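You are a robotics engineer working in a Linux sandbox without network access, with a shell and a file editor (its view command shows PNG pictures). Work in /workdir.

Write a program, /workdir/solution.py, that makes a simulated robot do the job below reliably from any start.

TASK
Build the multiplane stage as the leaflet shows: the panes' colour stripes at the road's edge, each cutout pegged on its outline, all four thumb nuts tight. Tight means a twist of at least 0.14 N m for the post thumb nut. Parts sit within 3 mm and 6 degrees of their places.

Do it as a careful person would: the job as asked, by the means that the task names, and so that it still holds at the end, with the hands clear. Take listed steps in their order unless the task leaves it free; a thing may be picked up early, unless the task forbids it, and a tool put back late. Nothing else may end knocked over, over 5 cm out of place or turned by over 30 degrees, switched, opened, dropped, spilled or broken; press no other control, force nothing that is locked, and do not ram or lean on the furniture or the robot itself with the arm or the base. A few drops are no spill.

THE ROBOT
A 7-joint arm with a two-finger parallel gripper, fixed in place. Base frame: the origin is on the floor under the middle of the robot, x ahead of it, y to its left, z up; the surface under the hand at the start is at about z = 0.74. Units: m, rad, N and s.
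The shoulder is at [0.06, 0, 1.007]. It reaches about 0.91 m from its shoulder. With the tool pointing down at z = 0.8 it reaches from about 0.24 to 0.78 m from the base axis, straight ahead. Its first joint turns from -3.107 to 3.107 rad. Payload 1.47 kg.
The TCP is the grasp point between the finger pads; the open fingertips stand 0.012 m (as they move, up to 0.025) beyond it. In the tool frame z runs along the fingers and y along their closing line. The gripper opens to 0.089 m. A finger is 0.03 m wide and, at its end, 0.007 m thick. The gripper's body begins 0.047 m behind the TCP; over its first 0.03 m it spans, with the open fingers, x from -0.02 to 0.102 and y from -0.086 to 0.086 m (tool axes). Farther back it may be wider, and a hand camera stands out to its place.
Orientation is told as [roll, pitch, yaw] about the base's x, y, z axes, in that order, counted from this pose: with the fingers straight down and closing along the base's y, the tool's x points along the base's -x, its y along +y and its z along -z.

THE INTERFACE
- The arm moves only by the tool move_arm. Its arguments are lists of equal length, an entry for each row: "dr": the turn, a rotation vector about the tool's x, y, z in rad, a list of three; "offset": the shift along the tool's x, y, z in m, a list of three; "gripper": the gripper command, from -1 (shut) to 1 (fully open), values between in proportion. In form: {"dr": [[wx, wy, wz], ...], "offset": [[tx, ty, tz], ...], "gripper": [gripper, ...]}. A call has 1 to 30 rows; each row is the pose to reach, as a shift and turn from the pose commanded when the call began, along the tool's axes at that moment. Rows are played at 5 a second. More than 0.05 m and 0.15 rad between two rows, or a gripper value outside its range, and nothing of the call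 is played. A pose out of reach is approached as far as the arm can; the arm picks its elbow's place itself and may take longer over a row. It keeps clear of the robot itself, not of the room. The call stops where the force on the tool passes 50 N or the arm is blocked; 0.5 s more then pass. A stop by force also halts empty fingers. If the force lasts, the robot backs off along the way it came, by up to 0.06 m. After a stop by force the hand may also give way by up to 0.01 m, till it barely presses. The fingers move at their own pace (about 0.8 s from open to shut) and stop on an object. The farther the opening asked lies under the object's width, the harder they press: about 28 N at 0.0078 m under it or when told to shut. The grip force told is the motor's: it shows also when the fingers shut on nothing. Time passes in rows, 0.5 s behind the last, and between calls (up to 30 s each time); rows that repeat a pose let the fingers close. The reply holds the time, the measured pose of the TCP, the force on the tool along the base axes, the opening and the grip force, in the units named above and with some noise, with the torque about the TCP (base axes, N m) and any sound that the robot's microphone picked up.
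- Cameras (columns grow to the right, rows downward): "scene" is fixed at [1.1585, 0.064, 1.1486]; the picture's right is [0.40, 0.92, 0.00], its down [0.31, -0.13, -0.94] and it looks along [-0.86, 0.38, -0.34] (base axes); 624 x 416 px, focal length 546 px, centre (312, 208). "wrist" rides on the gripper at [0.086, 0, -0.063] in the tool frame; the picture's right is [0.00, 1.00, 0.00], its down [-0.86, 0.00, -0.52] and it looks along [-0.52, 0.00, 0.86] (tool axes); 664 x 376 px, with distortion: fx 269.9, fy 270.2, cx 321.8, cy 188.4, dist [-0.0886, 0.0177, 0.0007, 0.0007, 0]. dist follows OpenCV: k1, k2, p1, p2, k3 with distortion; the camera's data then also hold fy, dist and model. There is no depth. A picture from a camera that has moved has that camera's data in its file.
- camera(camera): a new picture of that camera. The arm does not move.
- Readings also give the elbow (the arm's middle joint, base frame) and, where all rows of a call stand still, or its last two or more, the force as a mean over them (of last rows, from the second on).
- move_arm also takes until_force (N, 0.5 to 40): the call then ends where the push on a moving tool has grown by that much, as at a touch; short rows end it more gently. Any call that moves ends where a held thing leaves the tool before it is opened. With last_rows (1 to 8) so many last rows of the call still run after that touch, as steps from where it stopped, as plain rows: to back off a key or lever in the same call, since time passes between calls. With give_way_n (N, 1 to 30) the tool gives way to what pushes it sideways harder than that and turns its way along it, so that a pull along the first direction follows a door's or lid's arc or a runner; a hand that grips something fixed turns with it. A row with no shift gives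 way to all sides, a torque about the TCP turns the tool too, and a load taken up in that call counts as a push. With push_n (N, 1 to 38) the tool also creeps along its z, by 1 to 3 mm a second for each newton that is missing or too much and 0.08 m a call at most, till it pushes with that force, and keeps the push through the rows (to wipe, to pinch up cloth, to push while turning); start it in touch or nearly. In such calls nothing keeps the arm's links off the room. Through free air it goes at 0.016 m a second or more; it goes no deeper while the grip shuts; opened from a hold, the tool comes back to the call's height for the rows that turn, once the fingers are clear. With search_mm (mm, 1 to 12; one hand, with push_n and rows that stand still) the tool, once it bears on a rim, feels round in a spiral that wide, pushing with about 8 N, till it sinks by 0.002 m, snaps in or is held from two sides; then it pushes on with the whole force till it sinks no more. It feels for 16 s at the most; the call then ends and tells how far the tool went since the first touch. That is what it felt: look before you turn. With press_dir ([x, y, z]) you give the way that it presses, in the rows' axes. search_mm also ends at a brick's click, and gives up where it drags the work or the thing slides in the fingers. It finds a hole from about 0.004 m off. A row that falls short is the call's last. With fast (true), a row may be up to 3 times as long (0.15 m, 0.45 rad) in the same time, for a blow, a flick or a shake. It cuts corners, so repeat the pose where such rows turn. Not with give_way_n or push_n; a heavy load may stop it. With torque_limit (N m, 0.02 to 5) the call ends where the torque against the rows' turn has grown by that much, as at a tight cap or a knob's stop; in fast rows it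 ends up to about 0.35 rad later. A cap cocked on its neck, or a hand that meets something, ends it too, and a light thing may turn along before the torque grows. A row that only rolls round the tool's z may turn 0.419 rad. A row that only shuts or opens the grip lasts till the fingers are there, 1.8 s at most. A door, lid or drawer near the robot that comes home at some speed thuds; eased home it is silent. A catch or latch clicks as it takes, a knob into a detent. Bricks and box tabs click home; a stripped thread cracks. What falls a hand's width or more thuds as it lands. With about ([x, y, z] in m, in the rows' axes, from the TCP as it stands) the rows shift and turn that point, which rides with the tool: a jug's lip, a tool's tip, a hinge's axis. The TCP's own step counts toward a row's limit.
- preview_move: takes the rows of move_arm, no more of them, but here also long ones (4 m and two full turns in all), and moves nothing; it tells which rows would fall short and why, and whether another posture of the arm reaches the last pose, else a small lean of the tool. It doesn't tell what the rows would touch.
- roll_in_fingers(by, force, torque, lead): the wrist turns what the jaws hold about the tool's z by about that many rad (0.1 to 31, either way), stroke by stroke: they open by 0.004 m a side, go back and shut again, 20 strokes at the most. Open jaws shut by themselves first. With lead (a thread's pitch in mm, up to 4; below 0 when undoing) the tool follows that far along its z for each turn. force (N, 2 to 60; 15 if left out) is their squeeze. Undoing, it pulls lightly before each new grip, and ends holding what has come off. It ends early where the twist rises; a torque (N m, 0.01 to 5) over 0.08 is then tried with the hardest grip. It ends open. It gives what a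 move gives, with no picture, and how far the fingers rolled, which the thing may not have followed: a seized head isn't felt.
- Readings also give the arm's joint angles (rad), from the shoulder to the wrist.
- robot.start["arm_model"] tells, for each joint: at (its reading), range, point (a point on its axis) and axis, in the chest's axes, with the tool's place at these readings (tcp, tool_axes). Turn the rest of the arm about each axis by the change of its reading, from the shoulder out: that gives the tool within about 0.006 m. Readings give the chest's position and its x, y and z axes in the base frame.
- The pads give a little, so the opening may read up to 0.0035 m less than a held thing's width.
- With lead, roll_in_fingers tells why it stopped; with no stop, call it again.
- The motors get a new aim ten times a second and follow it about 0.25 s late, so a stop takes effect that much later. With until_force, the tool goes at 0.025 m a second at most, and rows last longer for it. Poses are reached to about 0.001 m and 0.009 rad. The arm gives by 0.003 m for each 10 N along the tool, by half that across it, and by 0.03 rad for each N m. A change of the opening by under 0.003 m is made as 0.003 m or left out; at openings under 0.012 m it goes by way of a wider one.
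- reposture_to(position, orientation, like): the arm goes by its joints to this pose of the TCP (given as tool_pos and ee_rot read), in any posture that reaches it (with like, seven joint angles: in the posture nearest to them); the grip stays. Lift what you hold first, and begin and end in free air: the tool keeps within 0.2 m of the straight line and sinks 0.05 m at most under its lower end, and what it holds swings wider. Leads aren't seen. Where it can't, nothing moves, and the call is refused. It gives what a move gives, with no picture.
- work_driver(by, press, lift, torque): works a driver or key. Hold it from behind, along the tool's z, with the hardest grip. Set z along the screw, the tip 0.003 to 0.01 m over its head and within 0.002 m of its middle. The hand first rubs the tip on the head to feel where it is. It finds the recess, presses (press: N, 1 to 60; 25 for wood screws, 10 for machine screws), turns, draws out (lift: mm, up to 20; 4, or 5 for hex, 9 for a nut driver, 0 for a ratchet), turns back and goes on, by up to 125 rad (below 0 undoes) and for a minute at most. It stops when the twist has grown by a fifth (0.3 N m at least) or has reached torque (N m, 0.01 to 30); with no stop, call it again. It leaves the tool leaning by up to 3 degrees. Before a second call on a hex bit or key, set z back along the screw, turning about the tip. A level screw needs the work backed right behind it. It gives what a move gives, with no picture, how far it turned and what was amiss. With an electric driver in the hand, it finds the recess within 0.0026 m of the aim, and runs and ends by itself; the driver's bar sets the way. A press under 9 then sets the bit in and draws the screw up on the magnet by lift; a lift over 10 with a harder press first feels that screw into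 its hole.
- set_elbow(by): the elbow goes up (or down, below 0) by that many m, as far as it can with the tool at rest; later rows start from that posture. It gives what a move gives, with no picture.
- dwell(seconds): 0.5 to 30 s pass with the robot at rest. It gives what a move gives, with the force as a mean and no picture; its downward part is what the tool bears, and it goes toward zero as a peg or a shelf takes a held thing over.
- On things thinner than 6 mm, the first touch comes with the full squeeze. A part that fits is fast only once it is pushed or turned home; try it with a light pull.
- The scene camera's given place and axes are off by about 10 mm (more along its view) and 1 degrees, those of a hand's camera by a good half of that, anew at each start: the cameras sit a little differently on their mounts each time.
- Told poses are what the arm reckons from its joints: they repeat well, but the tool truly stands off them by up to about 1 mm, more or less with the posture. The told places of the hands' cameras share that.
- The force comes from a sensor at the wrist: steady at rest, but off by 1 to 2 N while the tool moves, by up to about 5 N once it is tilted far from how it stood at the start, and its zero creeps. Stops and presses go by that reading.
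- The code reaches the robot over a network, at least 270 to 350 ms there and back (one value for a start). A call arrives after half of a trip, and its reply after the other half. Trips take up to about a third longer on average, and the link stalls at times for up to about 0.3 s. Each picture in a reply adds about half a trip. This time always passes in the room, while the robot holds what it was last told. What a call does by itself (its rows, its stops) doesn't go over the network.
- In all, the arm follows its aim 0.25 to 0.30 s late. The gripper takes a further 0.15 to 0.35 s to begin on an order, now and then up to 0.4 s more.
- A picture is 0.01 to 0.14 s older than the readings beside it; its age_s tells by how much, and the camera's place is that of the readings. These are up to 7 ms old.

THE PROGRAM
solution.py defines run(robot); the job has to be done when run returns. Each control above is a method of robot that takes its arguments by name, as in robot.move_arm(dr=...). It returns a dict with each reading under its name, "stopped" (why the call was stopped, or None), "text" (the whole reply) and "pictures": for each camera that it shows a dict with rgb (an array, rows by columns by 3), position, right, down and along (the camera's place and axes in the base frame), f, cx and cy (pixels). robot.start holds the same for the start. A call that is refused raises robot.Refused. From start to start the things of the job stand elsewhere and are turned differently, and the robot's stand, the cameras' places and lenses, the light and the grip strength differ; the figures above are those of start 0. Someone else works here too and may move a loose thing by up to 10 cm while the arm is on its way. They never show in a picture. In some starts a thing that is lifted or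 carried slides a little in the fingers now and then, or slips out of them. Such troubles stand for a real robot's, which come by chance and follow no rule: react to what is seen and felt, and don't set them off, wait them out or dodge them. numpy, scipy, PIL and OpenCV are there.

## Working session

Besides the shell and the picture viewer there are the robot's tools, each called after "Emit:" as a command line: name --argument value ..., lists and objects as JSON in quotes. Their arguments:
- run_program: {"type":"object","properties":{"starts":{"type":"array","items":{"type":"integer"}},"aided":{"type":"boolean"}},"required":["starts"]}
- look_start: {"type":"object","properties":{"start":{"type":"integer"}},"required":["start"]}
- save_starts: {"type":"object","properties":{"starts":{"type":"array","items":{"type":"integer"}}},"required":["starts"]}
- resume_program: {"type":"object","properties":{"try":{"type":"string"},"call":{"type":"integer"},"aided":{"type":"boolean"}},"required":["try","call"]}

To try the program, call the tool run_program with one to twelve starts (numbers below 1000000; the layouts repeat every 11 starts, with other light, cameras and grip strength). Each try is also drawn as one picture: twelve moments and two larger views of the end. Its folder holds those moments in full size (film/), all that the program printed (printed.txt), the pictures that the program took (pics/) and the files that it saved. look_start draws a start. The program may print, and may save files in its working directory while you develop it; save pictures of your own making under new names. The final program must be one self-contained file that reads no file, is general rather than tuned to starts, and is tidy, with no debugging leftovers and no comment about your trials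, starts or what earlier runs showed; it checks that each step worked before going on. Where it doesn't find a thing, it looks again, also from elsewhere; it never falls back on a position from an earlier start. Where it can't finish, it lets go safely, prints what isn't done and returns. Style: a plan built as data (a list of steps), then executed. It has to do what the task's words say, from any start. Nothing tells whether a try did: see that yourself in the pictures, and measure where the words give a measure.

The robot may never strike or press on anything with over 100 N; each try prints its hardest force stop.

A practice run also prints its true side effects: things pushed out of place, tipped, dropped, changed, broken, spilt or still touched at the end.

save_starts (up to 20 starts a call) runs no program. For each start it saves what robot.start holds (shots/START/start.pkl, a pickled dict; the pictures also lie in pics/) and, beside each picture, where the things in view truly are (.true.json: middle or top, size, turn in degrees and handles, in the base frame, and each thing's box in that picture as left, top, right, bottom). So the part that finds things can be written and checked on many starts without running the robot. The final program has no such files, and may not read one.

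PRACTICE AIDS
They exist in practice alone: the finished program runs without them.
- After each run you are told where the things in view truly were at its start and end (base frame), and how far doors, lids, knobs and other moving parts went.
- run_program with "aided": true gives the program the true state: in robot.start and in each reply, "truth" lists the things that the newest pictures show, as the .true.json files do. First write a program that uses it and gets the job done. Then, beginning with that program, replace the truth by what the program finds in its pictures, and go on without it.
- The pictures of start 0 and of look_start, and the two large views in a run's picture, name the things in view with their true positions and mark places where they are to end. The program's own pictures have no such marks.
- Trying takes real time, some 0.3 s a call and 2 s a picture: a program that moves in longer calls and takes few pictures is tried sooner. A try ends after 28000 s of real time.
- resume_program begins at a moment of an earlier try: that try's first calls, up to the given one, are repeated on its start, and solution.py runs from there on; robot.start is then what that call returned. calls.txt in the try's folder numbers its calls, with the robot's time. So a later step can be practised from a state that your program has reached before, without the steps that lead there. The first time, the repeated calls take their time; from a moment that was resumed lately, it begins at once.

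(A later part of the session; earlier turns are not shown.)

View /workdir/tmp/scene0.png

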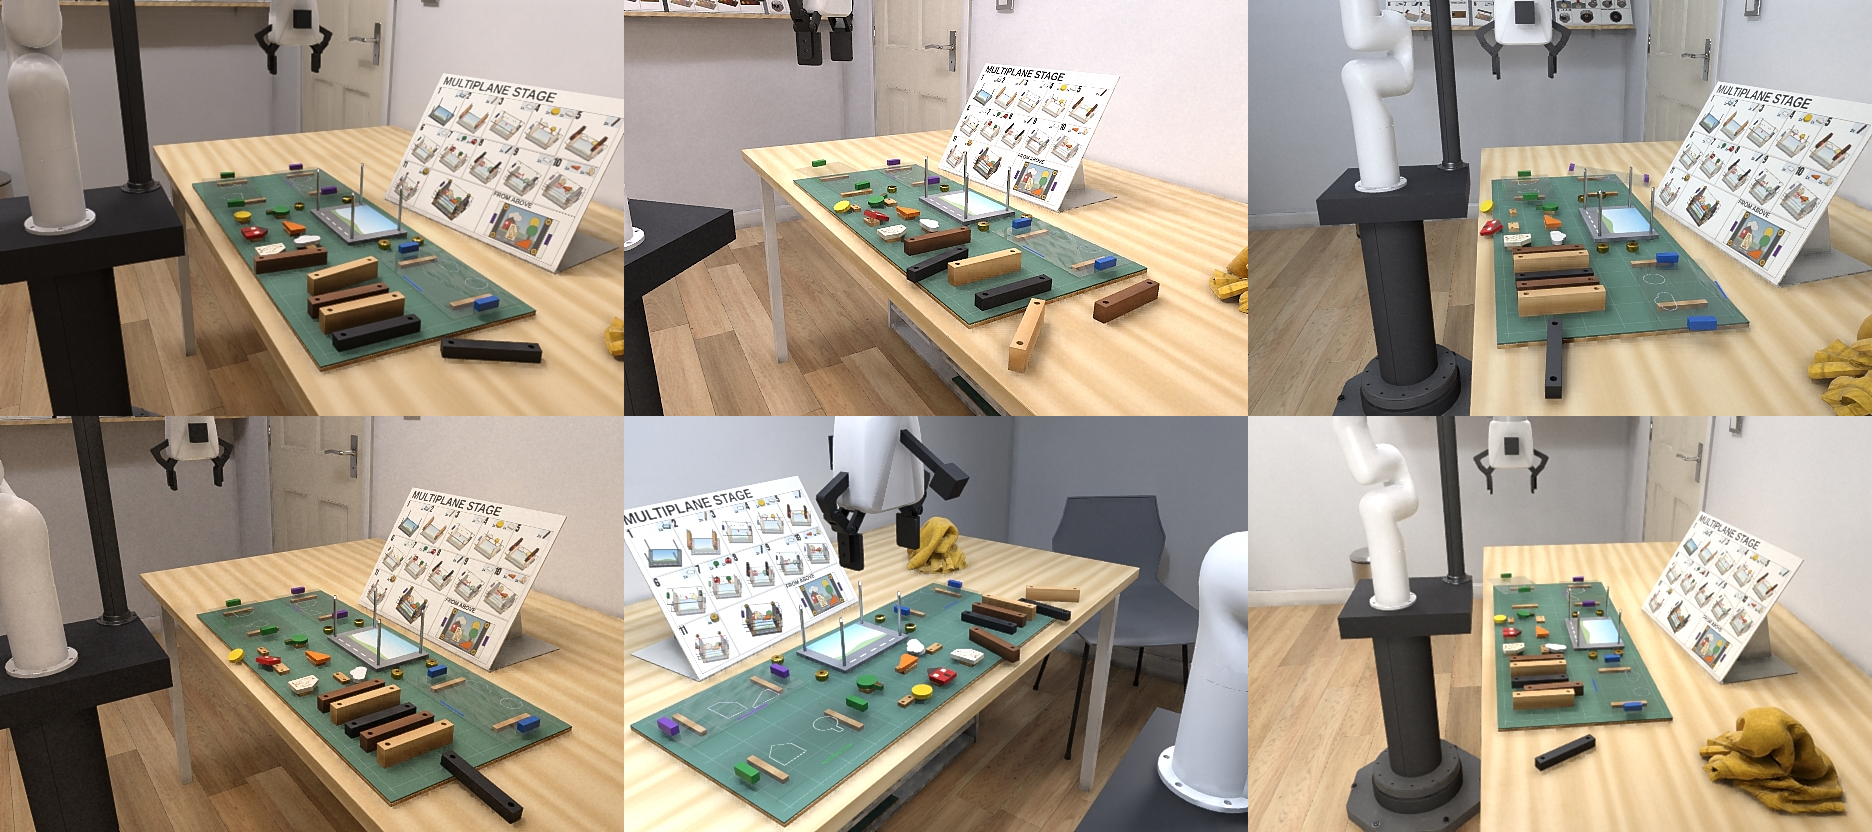

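View /workdir/tmp/scene1.png

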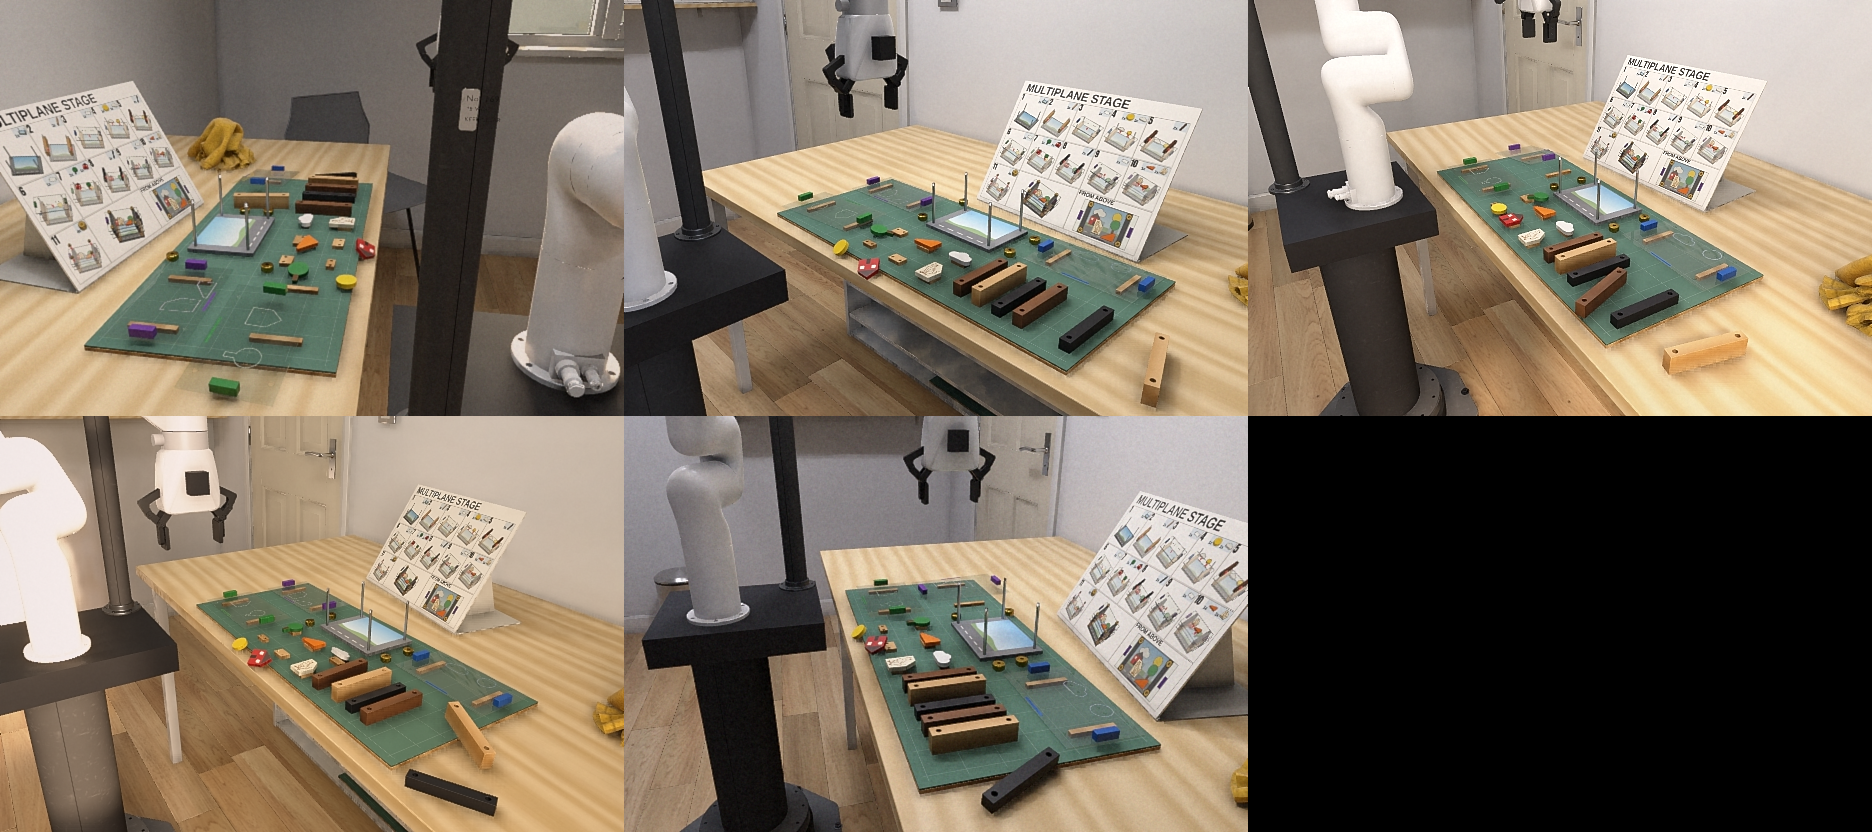

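View /workdir/tmp/wrist0.png

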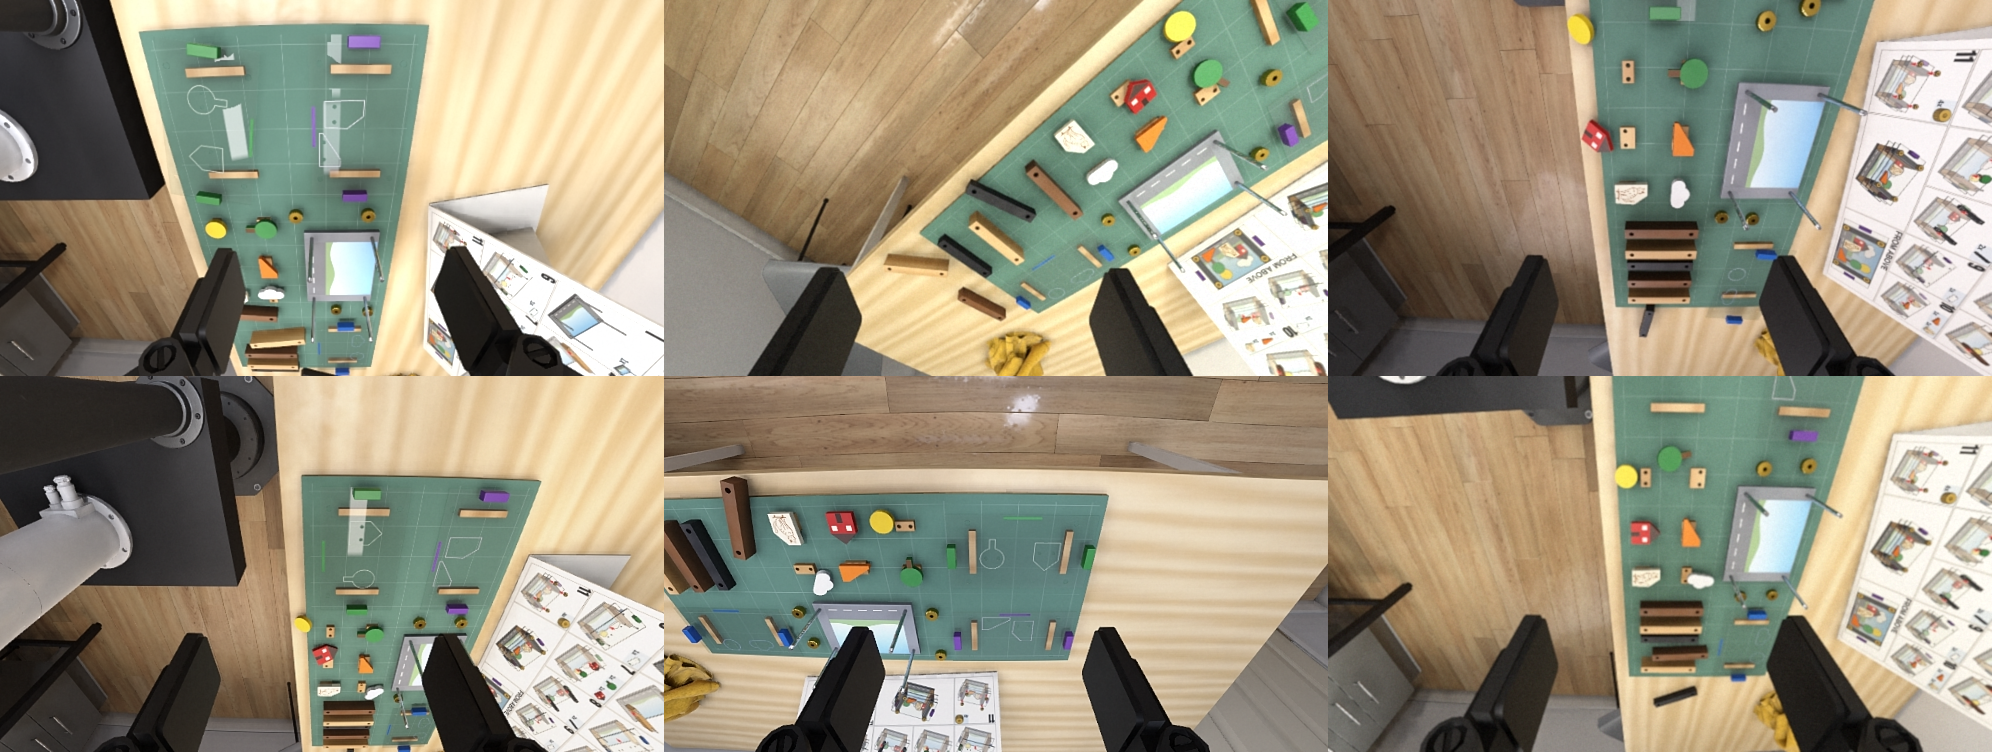

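View /workdir/tmp/wrist1.png

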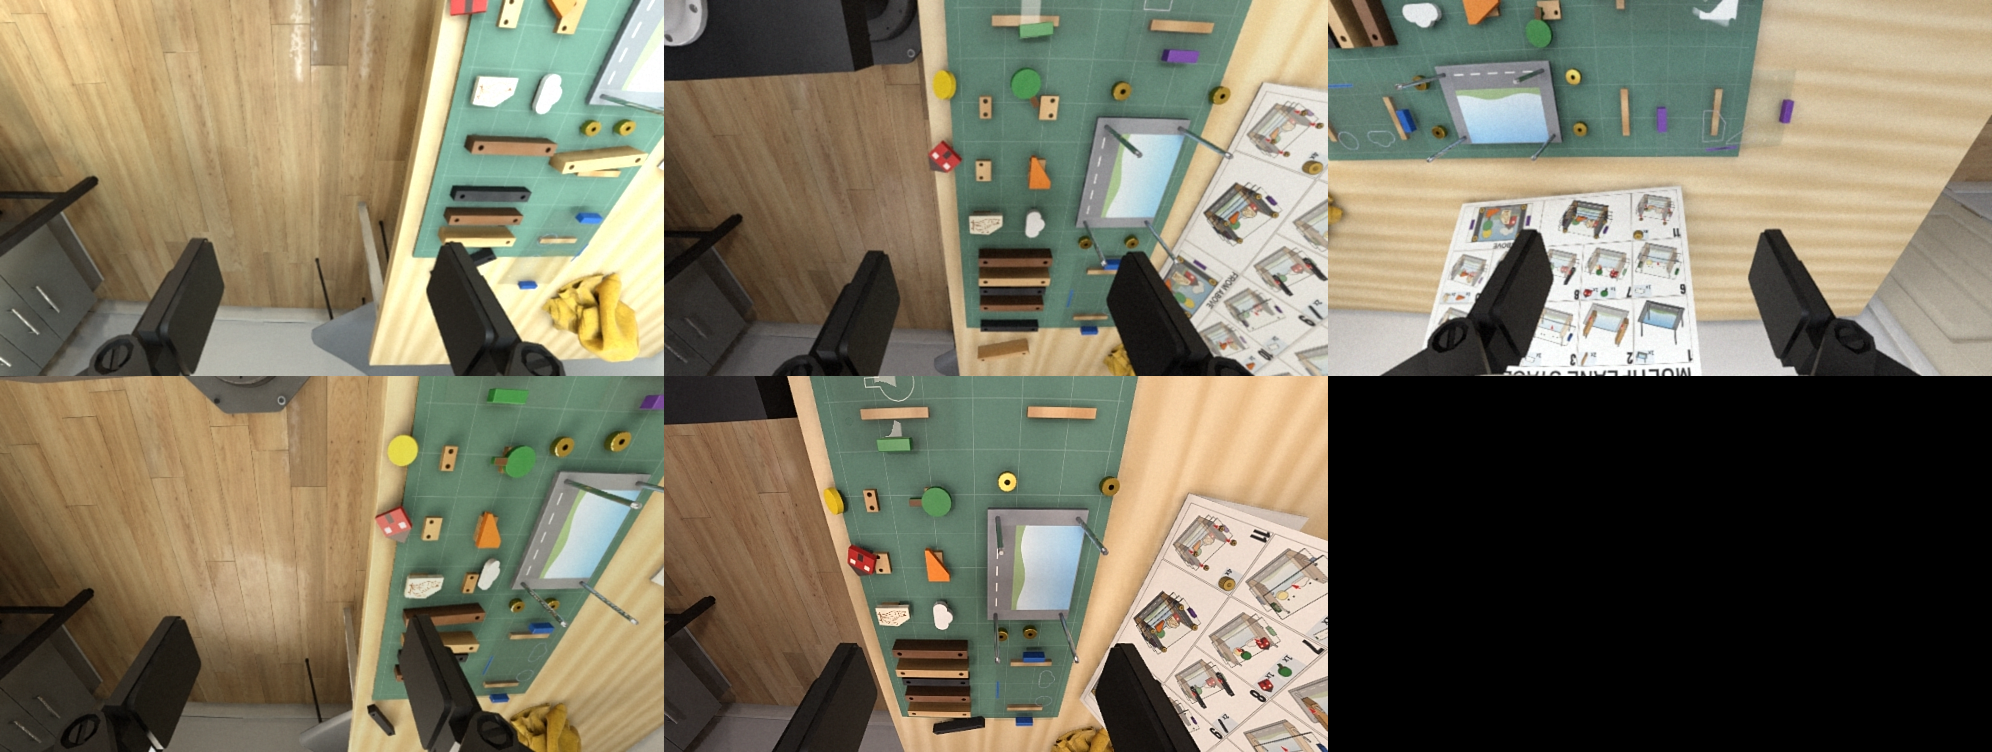

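```bash
cd /workdir; cat > dev/cam.py <<'E'
import numpy as np, cv2, json
class Cam:
    def __init__(s,p):
        s.pos=np.array(p['position'],float)
        R=np.array([p['right'],p['down'],p['along']],float)
        u,_,vt=np.linalg.svd(R); s.R=u@vt
        s.K=np.array([[p['f'],0,p['cx']],[0,p.get('fy',p['f']),p['cy']],[0,0,1.]])
        s.dist=np.array(p.get('dist',[0,0,0,0,0]),float)
        s.rgb=p.get('rgb')
    def proj(s,P):
        P=np.asarray(P,float); sh=P.shape[:-1]
        Q=(P.reshape(-1,3)-s.pos)@s.R.T
        x=Q[:,0]/Q[:,2]; y=Q[:,1]/Q[:,2]; r2=x*x+y*y
        k1,k2,p1,p2,k3=s.dist
        f=1+k1*r2+k2*r2*r2
        xd=x*f+2*p1*x*y+p2*(r2+2*x*x); yd=y*f+p1*(r2+2*y*y)+2*p2*x*y
        return np.stack([s.K[0,0]*xd+s.K[0,2],s.K[1,1]*yd+s.K[1,2]],-1).reshape(sh+(2,))
    def ray(s,uv):
        uv=np.asarray(uv,float); sh=uv.shape[:-1]
        n=cv2.undistortPointsIter(uv.reshape(-1,1,2),s.K,s.dist,None,None,(3,30,1e-9)).reshape(-1,2)
        d=np.c_[n,np.ones(len(n))]@s.R
        return (d/np.linalg.norm(d,axis=1,keepdims=True)).reshape(sh+(3,))
    def plane(s,uv,z):
        d=s.ray(uv); return s.pos+d*((z-s.pos[2])/d[...,2])[...,None]
def load(png):
    p=json.load(open(png[:-4]+'.json')); p['rgb']=cv2.imread(png)[...,::-1].copy(); return Cam(p)
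E
python3 - <<'E'
import sys; sys.path.insert(0,'dev')
from cam import *
np.set_printoptions(precision=4,suppress=True)
c=load('shots/0/pics/000_scene.png'); w=load('shots/0/pics/000_wrist.png')
print(c.plane(np.array([[385,198],[556,272]]),0.74))
print(c.plane(np.array([[481,459],[803,917],[1338,777],[800,420]])/2.5,0.749))
print(w.plane(np.array([[350,80],[1072,63],[927,917],[606,917]])/2.5,0.749))
print(w.plane(np.array([[762,582],[950,580],[926,751],[769,751]])/2.5,0.757))
print(w.plane(np.array([[1073,510],[1059,865]])/2.5,0.74))
# top left
d=c.ray(np.array([443,73.]))
for t in np.arange(1.0,1.3,0.03): print(c.pos+t*d)
E
```

```text
[[0.1114 0.71   0.74  ]
 [0.5649 0.7713 0.74  ]]
[[-0.1565  0.3135  0.749 ]
 [ 0.6557  0.2962  0.749 ]
 [ 0.6589  0.6307  0.749 ]
 [-0.1619  0.666   0.749 ]]
[[-0.0588  0.2959  0.749 ]
 [-0.0615  0.6137  0.749 ]
 [ 0.6726  0.6224  0.749 ]
 [ 0.6765  0.2949  0.749 ]]
[[0.2198 0.4719 0.757 ]
 [0.2186 0.5885 0.757 ]
 [0.3879 0.5905 0.757 ]
 [0.387  0.4713 0.757 ]]
[[0.178  0.6636 0.74  ]
 [0.5935 0.7437 0.74  ]]
[0.3618 0.6606 1.052 ]
[0.3379 0.6785 1.0491]
[0.314  0.6964 1.0462]
[0.2901 0.7143 1.0433]
[0.2662 0.7321 1.0404]
[0.2423 0.75   1.0375]
[0.2184 0.7679 1.0346]
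[0.1945 0.7858 1.0317]
[0.1706 0.8037 1.0288]
[0.1467 0.8216 1.0259]
[0.1227 0.8395 1.023 ]
```

```bash
cd /workdir; cat > dev/exlib.py <<'E'
import numpy as np, cv2, pickle, time
from scipy.spatial.transform import Rotation as Rot
np.set_printoptions(precision=4,suppress=True,linewidth=160)
R0=np.diag([-1.,1,-1])
def ori(yaw=0,pitch=0,roll=0):
    return Rot.from_euler('xyz',[roll,pitch,yaw]).as_matrix()@R0
CAMP=np.array([0.086,0,-0.063])
class Arm:
    def __init__(s,robot):
        s.r=robot; s.last=robot.start; s.g=1.0; s.n=0
    @property
    def p(s): return np.array(s.last['tool_pos'])
    @property
    def R(s): return Rot.from_euler('xyz',s.last['ee_rot']).as_matrix()@R0
    def go(s,p=None,R=None,g=None,step=0.045,astep=0.14,hold=0,**kw):
        p=s.p if p is None else np.array(p,float); R=s.R if R is None else R
        if g is not None: s.g=g
        for _ in range(5):
            d=s.R.T@(p-s.p); w=Rot.from_matrix(s.R.T@R).as_rotvec()
            n=int(max(1,np.ceil(np.linalg.norm(d)/step),np.ceil(np.linalg.norm(w)/astep)))
            m=min(n,30-hold)
            ks=list(range(1,m+1))+[m]*hold
            s.last=s.r.move_arm(dr=[list(w*k/n) for k in ks],offset=[list(d*k/n) for k in ks],gripper=[s.g]*len(ks),**kw)
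            if m==n or s.last['stopped']: break
        print('go',p,'->',s.p,s.last['ee_rot'],'F',s.last['ft_force'],'op',s.last['opening'],s.last['stopped'],'t',s.last['clock'],'q',s.last['joint angles'],list(s.last.get('pictures',{})))
        return s.last
    def shot(s,name,cam='wrist'):
        r=s.r.camera(camera=cam); s.last=r
        pickle.dump(r,open(f'{name}.pkl','wb'))
        return r
def campose(c,yaw,pitch):
    R=ori(yaw,pitch); return np.array(c)-R@CAMP,R
E
cat dev/exlib.py > solution.py; cat >> solution.py <<'E'
def run(robot):
    a=Arm(robot)
    a.go([0.3,0.5,1.05],ori(np.radians(60)))
    print(a.last['text']); print(a.last.keys())
    yaw=np.radians(101); pit=np.radians(-34)
    e=np.array([0.982,0.189,0]); n=np.array([0.17,-0.89,0.42]); up=np.cross(n,e)
    C=np.array([0.375,0.765,0.875])
    k=0
    for du,dv,dist in [(0,0.02,0.26),(-0.11,0.1,0.17),(0.11,0.1,0.17),(0.11,0.03,0.17),(-0.11,0.03,0.17),(0,0.03,0.17)]:
        a.go(*campose(C+e*du+up*dv+n*dist,yaw,pit)); a.shot(f'leaf{k}'); k+=1
    print(a.last['text']); print(a.last.keys())
    a.go([0.35,0.55,1.05],ori(yaw))
    for du in (-0.11,0.0,0.11):
        a.go(*campose(C+e*du+up*-0.08+np.array([0.02,-0.1,0.18]),yaw,0)); a.shot(f'leaf{k}'); k+=1
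    a.go([0.35,0.5,1.05],ori(yaw))
    # views
    k=0
    for c,yw,pt in [((0.30,0.51,1.0),90,31),((0.30,0.40,1.0),90,0),((0.30,0.36,0.93),90,25),((0.22,0.35,0.88),90,20),((0.30,0.35,0.88),90,20),((0.38,0.35,0.88),90,20),((0.56,0.33,0.93),90,10),((0.555,0.5,0.91),90,15),((0.555,0.5,1.0),90,15),((0.30,0.45,1.05),90,15),((0.045,0.5,0.91),90,15),((0.045,0.33,0.91),90,15)]:
        a.go(*campose(c,np.radians(yw),np.radians(pt))); a.shot(f'v{k}'); k+=1
    a.shot('scene','scene')
E
```

```text
(no output)
```

Emit:
run_program --starts '[0]' --aided true

```text
start 0: the program crashed; ended at 5 s after 3 calls; force stops 0; side effects: none; picture: runs/002_start0/film.png
truly, at the start (base frame, m): tall riser middle [0.503, 0.392, 0.764], turned 9.0 degrees; tall riser middle [0.605, 0.37, 0.764], turned 0.0 degrees; pane with blue grips middle [0.555, 0.535, 0.765], turned 0.0 degrees; cloud cutout middle [0.357, 0.393, 0.758], turned 93.0 degrees; sun cutout middle [0.205, 0.323, 0.758], turned 0.0 degrees; medium riser middle [0.419, 0.34, 0.761], turned 175.0 degrees; medium riser middle [0.565, 0.37, 0.761], turned 0.0 degrees; pane with green grips middle [0.049, 0.344, 0.765], turned 170.0 degrees; house cutout middle [0.29, 0.323, 0.758], turned 0.0 degrees; tree cutout middle [0.205, 0.395, 0.758], turned 0.0 degrees; low riser middle [0.721, 0.486, 0.749], turned -28.0 degrees; low riser middle [0.645, 0.37, 0.758], turned 0.0 degrees; pane with purple grips middle [0.045, 0.535, 0.765], turned 0.0 degrees; skating cat cutout middle [0.376, 0.323, 0.758], turned 0.0 degrees; ramp cutout middle [0.289, 0.396, 0.758], turned 0.0 degrees; post thumb nut middle [0.184, 0.449, 0.755], turned -58.0 degrees
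truly, at the end (base frame, m): tall riser middle [0.503, 0.392, 0.764], turned 9.0 degrees; tall riser middle [0.605, 0.37, 0.764], turned 0.0 degrees; pane with blue grips middle [0.555, 0.535, 0.765], turned 0.0 degrees; cloud cutout middle [0.357, 0.393, 0.758], turned 93.0 degrees; sun cutout middle [0.205, 0.323, 0.758], turned 0.0 degrees; medium riser middle [0.419, 0.34, 0.761], turned 175.0 degrees; medium riser middle [0.565, 0.37, 0.761], turned 0.0 degrees; pane with green grips middle [0.049, 0.344, 0.765], turned 170.0 degrees; house cutout middle [0.29, 0.323, 0.758], turned 0.0 degrees; tree cutout middle [0.205, 0.395, 0.758], turned 0.0 degrees; low riser middle [0.721, 0.486, 0.749], turned -28.0 degrees; low riser middle [0.645, 0.37, 0.758], turned 0.0 degrees; pane with purple grips middle [0.045, 0.535, 0.765], turned 0.0 degrees; skating cat cutout middle [0.376, 0.323, 0.758], turned 0.0 degrees; ramp cutout middle [0.289, 0.396, 0.758], turned 0.0 degrees; post thumb nut middle [0.184, 0.449, 0.755], turned -58.0 degrees
go [0.3  0.5  1.05] -> [0.3005 0.5003 1.0498] [0.002, 0.002, 1.049] F [-0.1, -0.1, -0.2] op 0.0888 None t 2.6 q [1.105, 0.271, 0.021, 1.463, -0.005, 1.41, -3.065] []
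clock: 2.6
tool_pos: [0.3005, 0.5003, 1.0498]
ee_rot: [0.002, 0.002, 1.049]
ft_force: [-0.1, -0.1, -0.2]
ft_torque: [0.01, -0.03, 0.01]
opening: 0.0888
grasp_force: 0.0
joint angles: [1.105, 0.271, 0.021, 1.463, -0.005, 1.41, -3.065]
elbow: [0.117, 0.1149, 1.275]
joints allow a turn about the tool's z of: [6.283, 0.0]
chest position: [0.0001, 0.0, 1.007]
chest axes: [[1.0, -0.0001, 0.0], [0.0001, 1.0, 0.0], [0.0, 0.0, 1.0]]
dict_keys(['stopped', 'text', 'clock', 'tool_pos', 'ee_rot', 'ft_force', 'ft_torque', 'opening', 'grasp_force', 'joint angles', 'elbow', "joints allow a turn about the tool's z of", 'chest position', 'chest axes', 'truth', 'pictures'])
go [0.3973 0.6464 0.9982] -> [0.3709 0.6063 1.0127] [0.049, -0.435, 1.544] F [0.1, 0.2, -0.2] op 0.0888 None t 4.8 q [0.248, 1.45, 1.972, 1.356, -1.522, 1.552, -3.058] []
Traceback (most recent call last):
  File "solution.py", line 42, in run
    a.go(*campose(C+e*du+up*dv+n*dist,yaw,pit)); a.shot(f'leaf{k}'); k+=1
    ~~~~^^^^^^^^^^^^^^^^^^^^^^^^^^^^^^^^^^^^^^^
  File "solution.py", line 19, in go
    d=s.R.T@(p-s.p); w=Rot.from_matrix(s.R.T@R).as_rotvec()
      ^^^
  File "solution.py", line 14, in R
    def R(s): return Rot.from_euler('xyz',s.last['ee_rot']).as_matrix()@R0
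                                          ~~~~~~^^^^^^^^^^
KeyError: 'ee_rot'
```

```bash
cd /workdir; ls -R runs | head -50; cat runs/002_start0/calls.txt; python3 - <<'E'
import pickle,glob
r=pickle.load(open(glob.glob('runs/002_start0/**/leaf0.pkl',recursive=True)[0],'rb'))
print(r.keys()); print(r['text']); print({k:v for k,v in r['pictures']['wrist'].items() if k!='rgb'}); print(r['truth'])
E
```

```text
runs:
002_start0

runs/002_start0:
calls.txt
film
film.png
leaf0.pkl
pics
printed.txt
solution.py

runs/002_start0/film:
00_0s.png
01_0s.png
02_0s.png
03_5s.png
04_5s.png
05_5s.png
06_5s.png
07_5s.png
08_5s.png
09_5s.png
10_5s.png
11_5s.png

runs/002_start0/pics:
000_scene.json
000_scene.png
000_wrist.json
000_wrist.png
003_wrist.json
003_wrist.png
1 2.6 s move_arm
2 4.8 s move_arm
3 5.1 s camera
dict_keys(['stopped', 'text', 'taken', 'truth', 'pictures'])
taken
{'position': array([0.37  , 0.5015, 1.0336]), 'right': array([-0.9991,  0.0053,  0.0421]), 'down': array([0.0378, 0.5582, 0.8289]), 'along': array([-0.0191,  0.8297, -0.5579]), 'f': 269.9, 'cx': 321.8, 'cy': 188.4, 'fy': 270.2, 'dist': array([-0.0886,  0.0177,  0.0007,  0.0007,  0.    ]), 'model': 'radial', 'age_s': 0.094}
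[{'name': 'tall riser', 'centre': [0.503, 0.392, 0.764], 'size': [0.018, 0.118, 0.03], 'yaw': 9.0, 'tilt': 0, 'foot_top_z': [0.749, 0.779]}, {'name': 'tall riser', 'centre': [0.605, 0.37, 0.764], 'size': [0.018, 0.118, 0.03], 'yaw': 0.0, 'tilt': 0, 'foot_top_z': [0.749, 0.779]}, {'name': 'pane with blue grips', 'centre': [0.555, 0.535, 0.765], 'size': [0.208, 0.12, 0.016], 'yaw': 0.0, 'tilt': 0, 'foot_top_z': [0.757, 0.773]}, {'name': 'cloud cutout', 'centre': [0.357, 0.393, 0.758], 'size': [0.048, 0.027, 0.014], 'yaw': 93.0, 'tilt': 0, 'foot_top_z': [0.751, 0.765]}, {'name': 'sun cutout', 'centre': [0.205, 0.323, 0.758], 'size': [0.032, 0.032, 0.014], 'yaw': 0.0, 'tilt': 0, 'foot_top_z': [0.751, 0.765]}, {'name': 'medium riser', 'centre': [0.419, 0.34, 0.761], 'size': [0.018, 0.118, 0.024], 'yaw': 175.0, 'tilt': 0, 'foot_top_z': [0.749, 0.773]}, {'name': 'medium riser', 'centre': [0.565, 0.37, 0.761], 'size': [0.018, 0.118, 0.024], 'yaw': 0.0, 'tilt': 0, 'foot_top_z': [0.749, 0.773]}, {'name': 'pane with green grips', 'centre': [0.049, 0.344, 0.765], 'size': [0.208, 0.12, 0.016], 'yaw': 170.0, 'tilt': 0, 'foot_top_z': [0.757, 0.773]}, {'name': 'house cutout', 'centre': [0.29, 0.323, 0.758], 'size': [0.036, 0.046, 0.014], 'yaw': 0.0, 'tilt': 0, 'foot_top_z': [0.751, 0.765]}, {'name': 'tree cutout', 'centre': [0.205, 0.395, 0.758], 'size': [0.034, 0.048, 0.014], 'yaw': 0.0, 'tilt': 0, 'foot_top_z': [0.751, 0.765]}, {'name': 'low riser', 'centre': [0.721, 0.486, 0.749], 'size': [0.018, 0.118, 0.018], 'yaw': -28.0, 'tilt': 0, 'foot_top_z': [0.74, 0.758]}, {'name': 'low riser', 'centre': [0.645, 0.37, 0.758], 'size': [0.018, 0.118, 0.018], 'yaw': 0.0, 'tilt': 0, 'foot_top_z': [0.749, 0.767]}, {'name': 'pane with purple grips', 'centre': [0.045, 0.535, 0.765], 'size': [0.208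, 0.12, 0.016], 'yaw': 0.0, 'tilt': 0, 'foot_top_z': [0.757, 0.773]}, {'name': 'skating cat cutout', 'centre': [0.376, 0.323, 0.758], 'size': [0.035, 0.048, 0.014], 'yaw': 0.0, 'tilt': 0, 'foot_top_z': [0.751, 0.765]}, {'name': 'ramp cutout', 'centre': [0.289, 0.396, 0.758], 'size': [0.046, 0.028, 0.014], 'yaw': 0.0, 'tilt': 0, 'foot_top_z': [0.751, 0.765]}, {'name': 'post thumb nut', 'centre': [0.184, 0.449, 0.755], 'size': [0.021, 0.021, 0.013], 'yaw': -58.0, 'tilt': 0, 'foot_top_z': [0.749, 0.762]}]
```

View /workdir/runs/002_start0/film.png

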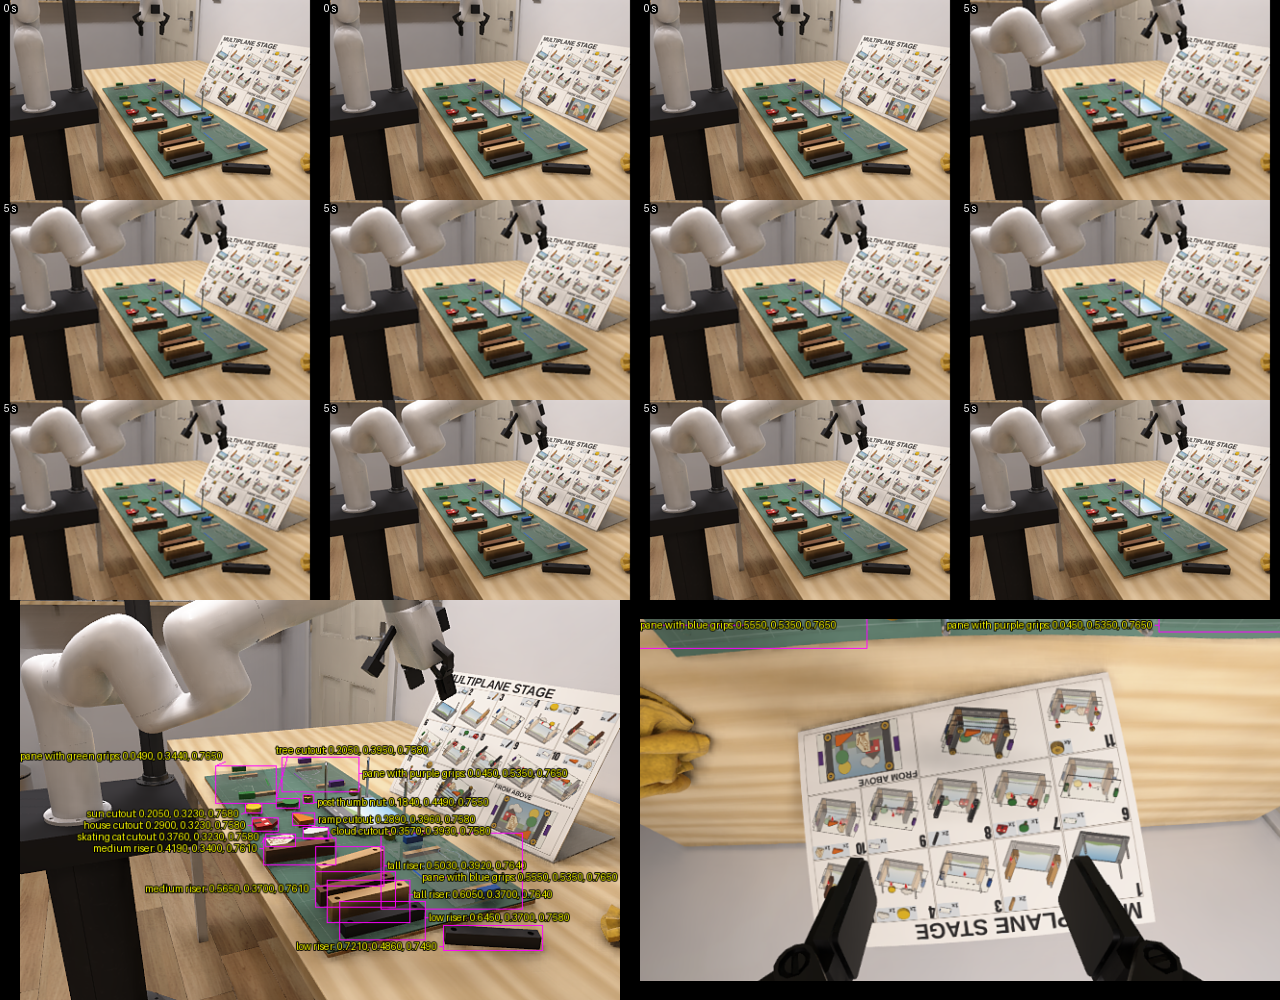

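```bash
cd /workdir; cat > dev/exlib.py <<'E'
import numpy as np, cv2, pickle, time
from scipy.spatial.transform import Rotation as Rot
np.set_printoptions(precision=4,suppress=True,linewidth=160)
R0=np.diag([-1.,1,-1])
rad=np.radians
def ori(yaw=0,pitch=0,roll=0):
    return Rot.from_euler('xyz',[roll,pitch,yaw]).as_matrix()@R0
def wrap(a): return (a+np.pi)%(2*np.pi)-np.pi
CAMP=np.array([0.086,0,-0.063])
class Arm:
    def __init__(s,robot):
        s.r=robot; s.last=robot.start; s.g=1.0; s.n=0
    @property
    def p(s): return np.array(s.last['tool_pos'])
    @property
    def R(s): return Rot.from_euler('xyz',s.last['ee_rot']).as_matrix()@R0
    def rel(s,p,R):
        az=np.arctan2(p[1],p[0]-0.06); yaw=np.arctan2(-R[1,0],-R[0,0])
        return az-np.pi+wrap(yaw-az+np.pi)
    def go(s,p=None,R=None,g=None,step=0.045,astep=0.14,hold=1,**kw):
        p=s.p if p is None else np.array(p,float); R=s.R if R is None else R
        if g is not None: s.g=g
        y0=s.rel(s.p,s.R); y1=s.rel(p,R)
        rz=lambda a:Rot.from_rotvec([0,0,a]).as_matrix()
        T0=rz(-y0)@s.R; T1=rz(-y1)@R; w=Rot.from_matrix(T0.T@T1).as_rotvec(); p0=s.p
        n=int(max(1,np.ceil(np.linalg.norm(p-p0)/step),np.ceil((np.linalg.norm(w)+abs(y1-y0))/astep)))
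        poses=[(p0+(p-p0)*k/n,rz(y0+(y1-y0)*k/n)@T0@Rot.from_rotvec(w*k/n).as_matrix()) for k in range(1,n+1)]+[(p,R)]*hold
        for i in range(0,len(poses),20):
            ch=poses[i:i+20]; Rc=s.R; pc=s.p
            s.last=s.r.move_arm(dr=[list(Rot.from_matrix(Rc.T@Rk).as_rotvec()) for _,Rk in ch],offset=[list(Rc.T@(pk-pc)) for pk,_ in ch],gripper=[s.g]*len(ch),**kw)
            if s.last['stopped']: break
        print('go',p,'->',s.p,s.last['ee_rot'],'F',s.last['ft_force'],'op',s.last['opening'],s.last['stopped'],'t',s.last['clock'],'q',s.last['joint angles'])
        return s.last
    def shot(s,name,cam='wrist'):
        r=s.r.camera(camera=cam); r['readings']={k:v for k,v in s.last.items() if k!='pictures'}
        pickle.dump(r,open(f'{name}.pkl','wb'))
        return r
def campose(c,yaw,pitch):
    R=ori(yaw,pitch); return np.array(c)-R@CAMP,R
E
cat dev/exlib.py > solution.py; cat >> solution.py <<'E'
def run(robot):
    a=Arm(robot)
    yaw=np.radians(101); pit=np.radians(-34)
    a.go([0.3,0.5,1.05],ori(yaw))
    e=np.array([0.982,0.189,0]); n=np.array([0.17,-0.89,0.42]); up=np.cross(n,e)
    C=np.array([0.375,0.765,0.875])
    k=0
    for du,dv,dist in [(0,0.02,0.24),(-0.1,0.1,0.15),(0.11,0.1,0.15),(0.11,0.04,0.15),(-0.1,0.04,0.15),(0,0.04,0.15)]:
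        a.go(*campose(C+e*du+up*dv+n*dist,yaw,pit)); a.shot(f'leaf{k}'); k+=1
    a.go([0.35,0.55,1.05],ori(yaw))
    for du in (-0.11,0.0,0.11):
        a.go(*campose(C+e*du+up*-0.08+np.array([0.02,-0.11,0.16]),yaw,0)); a.shot(f'leaf{k}'); k+=1
    a.go([0.35,0.5,1.05],ori(-np.pi/2))
    # views
    k=0
    for c,yw,pt in [((0.30,0.53,1.0),-90,31),((0.30,0.60,1.0),-90,0),((0.30,0.55,0.95),-90,25),((0.21,0.40,0.88),-90,20),((0.29,0.40,0.88),-90,20),((0.37,0.39,0.88),-90,20),((0.56,0.42,0.93),-90,10),((0.555,0.56,0.91),-90,15),((0.555,0.58,1.0),-90,15),((0.30,0.55,1.05),-90,15),((0.045,0.57,0.91),-90,15),((0.045,0.39,0.91),-90,15)]:
        a.go(*campose(c,np.radians(yw),np.radians(pt))); a.shot(f'v{k}'); k+=1
    a.shot('scene','scene')
E
```

```text
(no output)
```

Emit:
run_program --starts '[0]'

```text
start 0: the program ran to its end; ended at 70 s after 48 calls; force stops 0; side effects: none; picture: runs/003_start0/film.png
truly, at the start (base frame, m): tall riser middle [0.503, 0.392, 0.764], turned 9.0 degrees; tall riser middle [0.605, 0.37, 0.764], turned 0.0 degrees; pane with blue grips middle [0.555, 0.535, 0.765], turned 0.0 degrees; cloud cutout middle [0.357, 0.393, 0.758], turned 93.0 degrees; sun cutout middle [0.205, 0.323, 0.758], turned 0.0 degrees; medium riser middle [0.419, 0.34, 0.761], turned 175.0 degrees; medium riser middle [0.565, 0.37, 0.761], turned 0.0 degrees; pane with green grips middle [0.049, 0.344, 0.765], turned 170.0 degrees; house cutout middle [0.29, 0.323, 0.758], turned 0.0 degrees; tree cutout middle [0.205, 0.395, 0.758], turned 0.0 degrees; low riser middle [0.721, 0.486, 0.749], turned -28.0 degrees; low riser middle [0.645, 0.37, 0.758], turned 0.0 degrees; pane with purple grips middle [0.045, 0.535,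 0.765], turned 0.0 degrees; skating cat cutout middle [0.376, 0.323, 0.758], turned 0.0 degrees; ramp cutout middle [0.289, 0.396, 0.758], turned 0.0 degrees; post thumb nut middle [0.184, 0.449, 0.755], turned -58.0 degrees
truly, at the end (base frame, m): tall riser middle [0.503, 0.392, 0.764], turned 9.0 degrees; tall riser middle [0.605, 0.37, 0.764], turned 0.0 degrees; pane with blue grips middle [0.555, 0.535, 0.765], turned 0.0 degrees; cloud cutout middle [0.357, 0.393, 0.758], turned 93.0 degrees; sun cutout middle [0.205, 0.323, 0.758], turned 0.0 degrees; medium riser middle [0.419, 0.34, 0.761], turned 175.0 degrees; medium riser middle [0.565, 0.37, 0.761], turned 0.0 degrees; pane with green grips middle [0.049, 0.344, 0.765], turned 170.0 degrees; house cutout middle [0.29, 0.323, 0.758], turned 0.0 degrees; tree cutout middle [0.205, 0.395, 0.758], turned 0.0 degrees; low riser middle [0.721, 0.486, 0.749], turned -28.0 degrees; low riser middle [0.645, 0.37, 0.758], turned 0.0 degrees; pane with purple grips middle [0.045, 0.535, 0.765], turned 0.0 degrees; skating cat cutout middle [0.376, 0.323, 0.758], turned 0.0 degrees; ramp cutout middle [0.289, 0.396, 0.758], turned 0.0 degrees; post thumb nut middle [0.184, 0.449, 0.755], turned -58.0 degrees
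95] -> [0.2868 0.6689 0.9121] [0.0, 0.002, 1.765] F [-0.6, 0.0, -0.1] op 0.0888 None t 30.6 q [1.306, 1.155, -0.291, 0.415, 0.265, 1.588, 2.566]
go [0.493  0.7272 0.8995] -> [0.2882 0.6691 0.9121] [-0.002, 0.0, 1.765] F [-0.2, -0.3, 0.1] op 0.0888 None t 32.1 q [1.304, 1.157, -0.291, 0.412, 0.265, 1.587, 2.564]
go [0.35 0.5  1.05] -> [0.3496 0.5003 1.0498] [0.0, 0.0, -1.578] F [0.1, -0.1, -0.3] op 0.0888 None t 38.9 q [0.955, 0.365, 0.12, 1.333, -0.042, 1.447, -0.492]
go [0.3    0.4887 0.9017] -> [0.3004 0.4879 0.9015] [0.0, 0.536, -1.566] F [0.3, 0.3, 0.0] op 0.0888 None t 40.8 q [0.834, 0.112, 0.262, 2.281, 0.681, 0.344, -1.087]
go [0.3   0.514 0.937] -> [0.2996 0.5143 0.937 ] [-0.002, 0.005, -1.574] F [-0.2, -0.6, 0.3] op 0.0888 None t 43.1 q [1.058, 0.347, 0.087, 1.679, -0.028, 1.112, -0.414]
go [0.3    0.4987 0.8566] -> [0.3001 0.4992 0.8574] [-0.004, 0.431, -1.573] F [0.0, 0.3, -0.4] op 0.0888 None t 45.5 q [0.859, 0.248, 0.25, 2.222, 0.445, 0.325, -0.88]
go [0.21   0.3407 0.7914] -> [0.2099 0.3397 0.7906] [0.005, 0.351, -1.569] F [-0.1, 0.3, -0.1] op 0.0888 None t 48.0 q [0.819, -0.026, 0.449, 2.766, 1.059, 0.124, -1.34]
go [0.29   0.3407 0.7914] -> [0.2889 0.3416 0.7902] [-0.001, 0.353, -1.572] F [-0.3, -0.2, -0.2] op 0.0888 None t 50.7 q [0.686, 0.079, 0.325, 2.63, 0.88, 0.211, -1.408]
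go [0.37   0.3307 0.7914] -> [0.3713 0.3307 0.7915] [-0.003, 0.345, -1.574] F [0.3, -0.3, -0.1] op 0.0888 None t 52.7 q [0.585, 0.187, 0.209, 2.466, 0.703, 0.318, -1.435]
go [0.56   0.3462 0.853 ] -> [0.5594 0.3466 0.8535] [0.0, 0.174, -1.567] F [0.0, 0.0, 0.3] op 0.0888 None t 55.3 q [0.613, 0.515, -0.058, 1.705, 0.237, 0.843, -1.162]
go [0.555  0.4932 0.8269] -> [0.5556 0.4931 0.8271] [0.002, 0.263, -1.571] F [-0.3, 0.0, -0.2] op 0.0888 None t 58.5 q [0.74, 0.815, -0.009, 1.312, 0.267, 0.852, -0.998]
go [0.555  0.5132 0.9169] -> [0.5552 0.5139 0.9171] [0.002, 0.263, -1.569] F [-0.2, 0.0, -0.1] op 0.0888 None t 60.9 q [0.756, 0.785, -0.01, 1.105, 0.225, 1.079, -0.913]
go [0.3    0.4832 0.9669] -> [0.2997 0.4829 0.9672] [0.004, 0.263, -1.569] F [0.0, -0.3, -0.1] op 0.0888 None t 63.7 q [1.023, 0.073, 0.049, 2.028, 0.164, 0.813, -0.6]
go [0.045  0.5032 0.8269] -> [0.0444 0.5035 0.8281] [-0.007, 0.264, -1.576] F [-0.1, -0.2, -0.4] op 0.0888 None t 66.7 q [1.333, 0.201, 0.258, 2.342, -0.14, 0.344, 0.138]
go [0.045  0.3232 0.8269] -> [0.0452 0.3239 0.8278] [0.0, 0.26, -1.572] F [-0.3, -0.4, 0.2] op 0.0888 None t 69.2 q [1.468, -0.374, 0.204, 2.962, 0.169, 0.29, -0.058]
```

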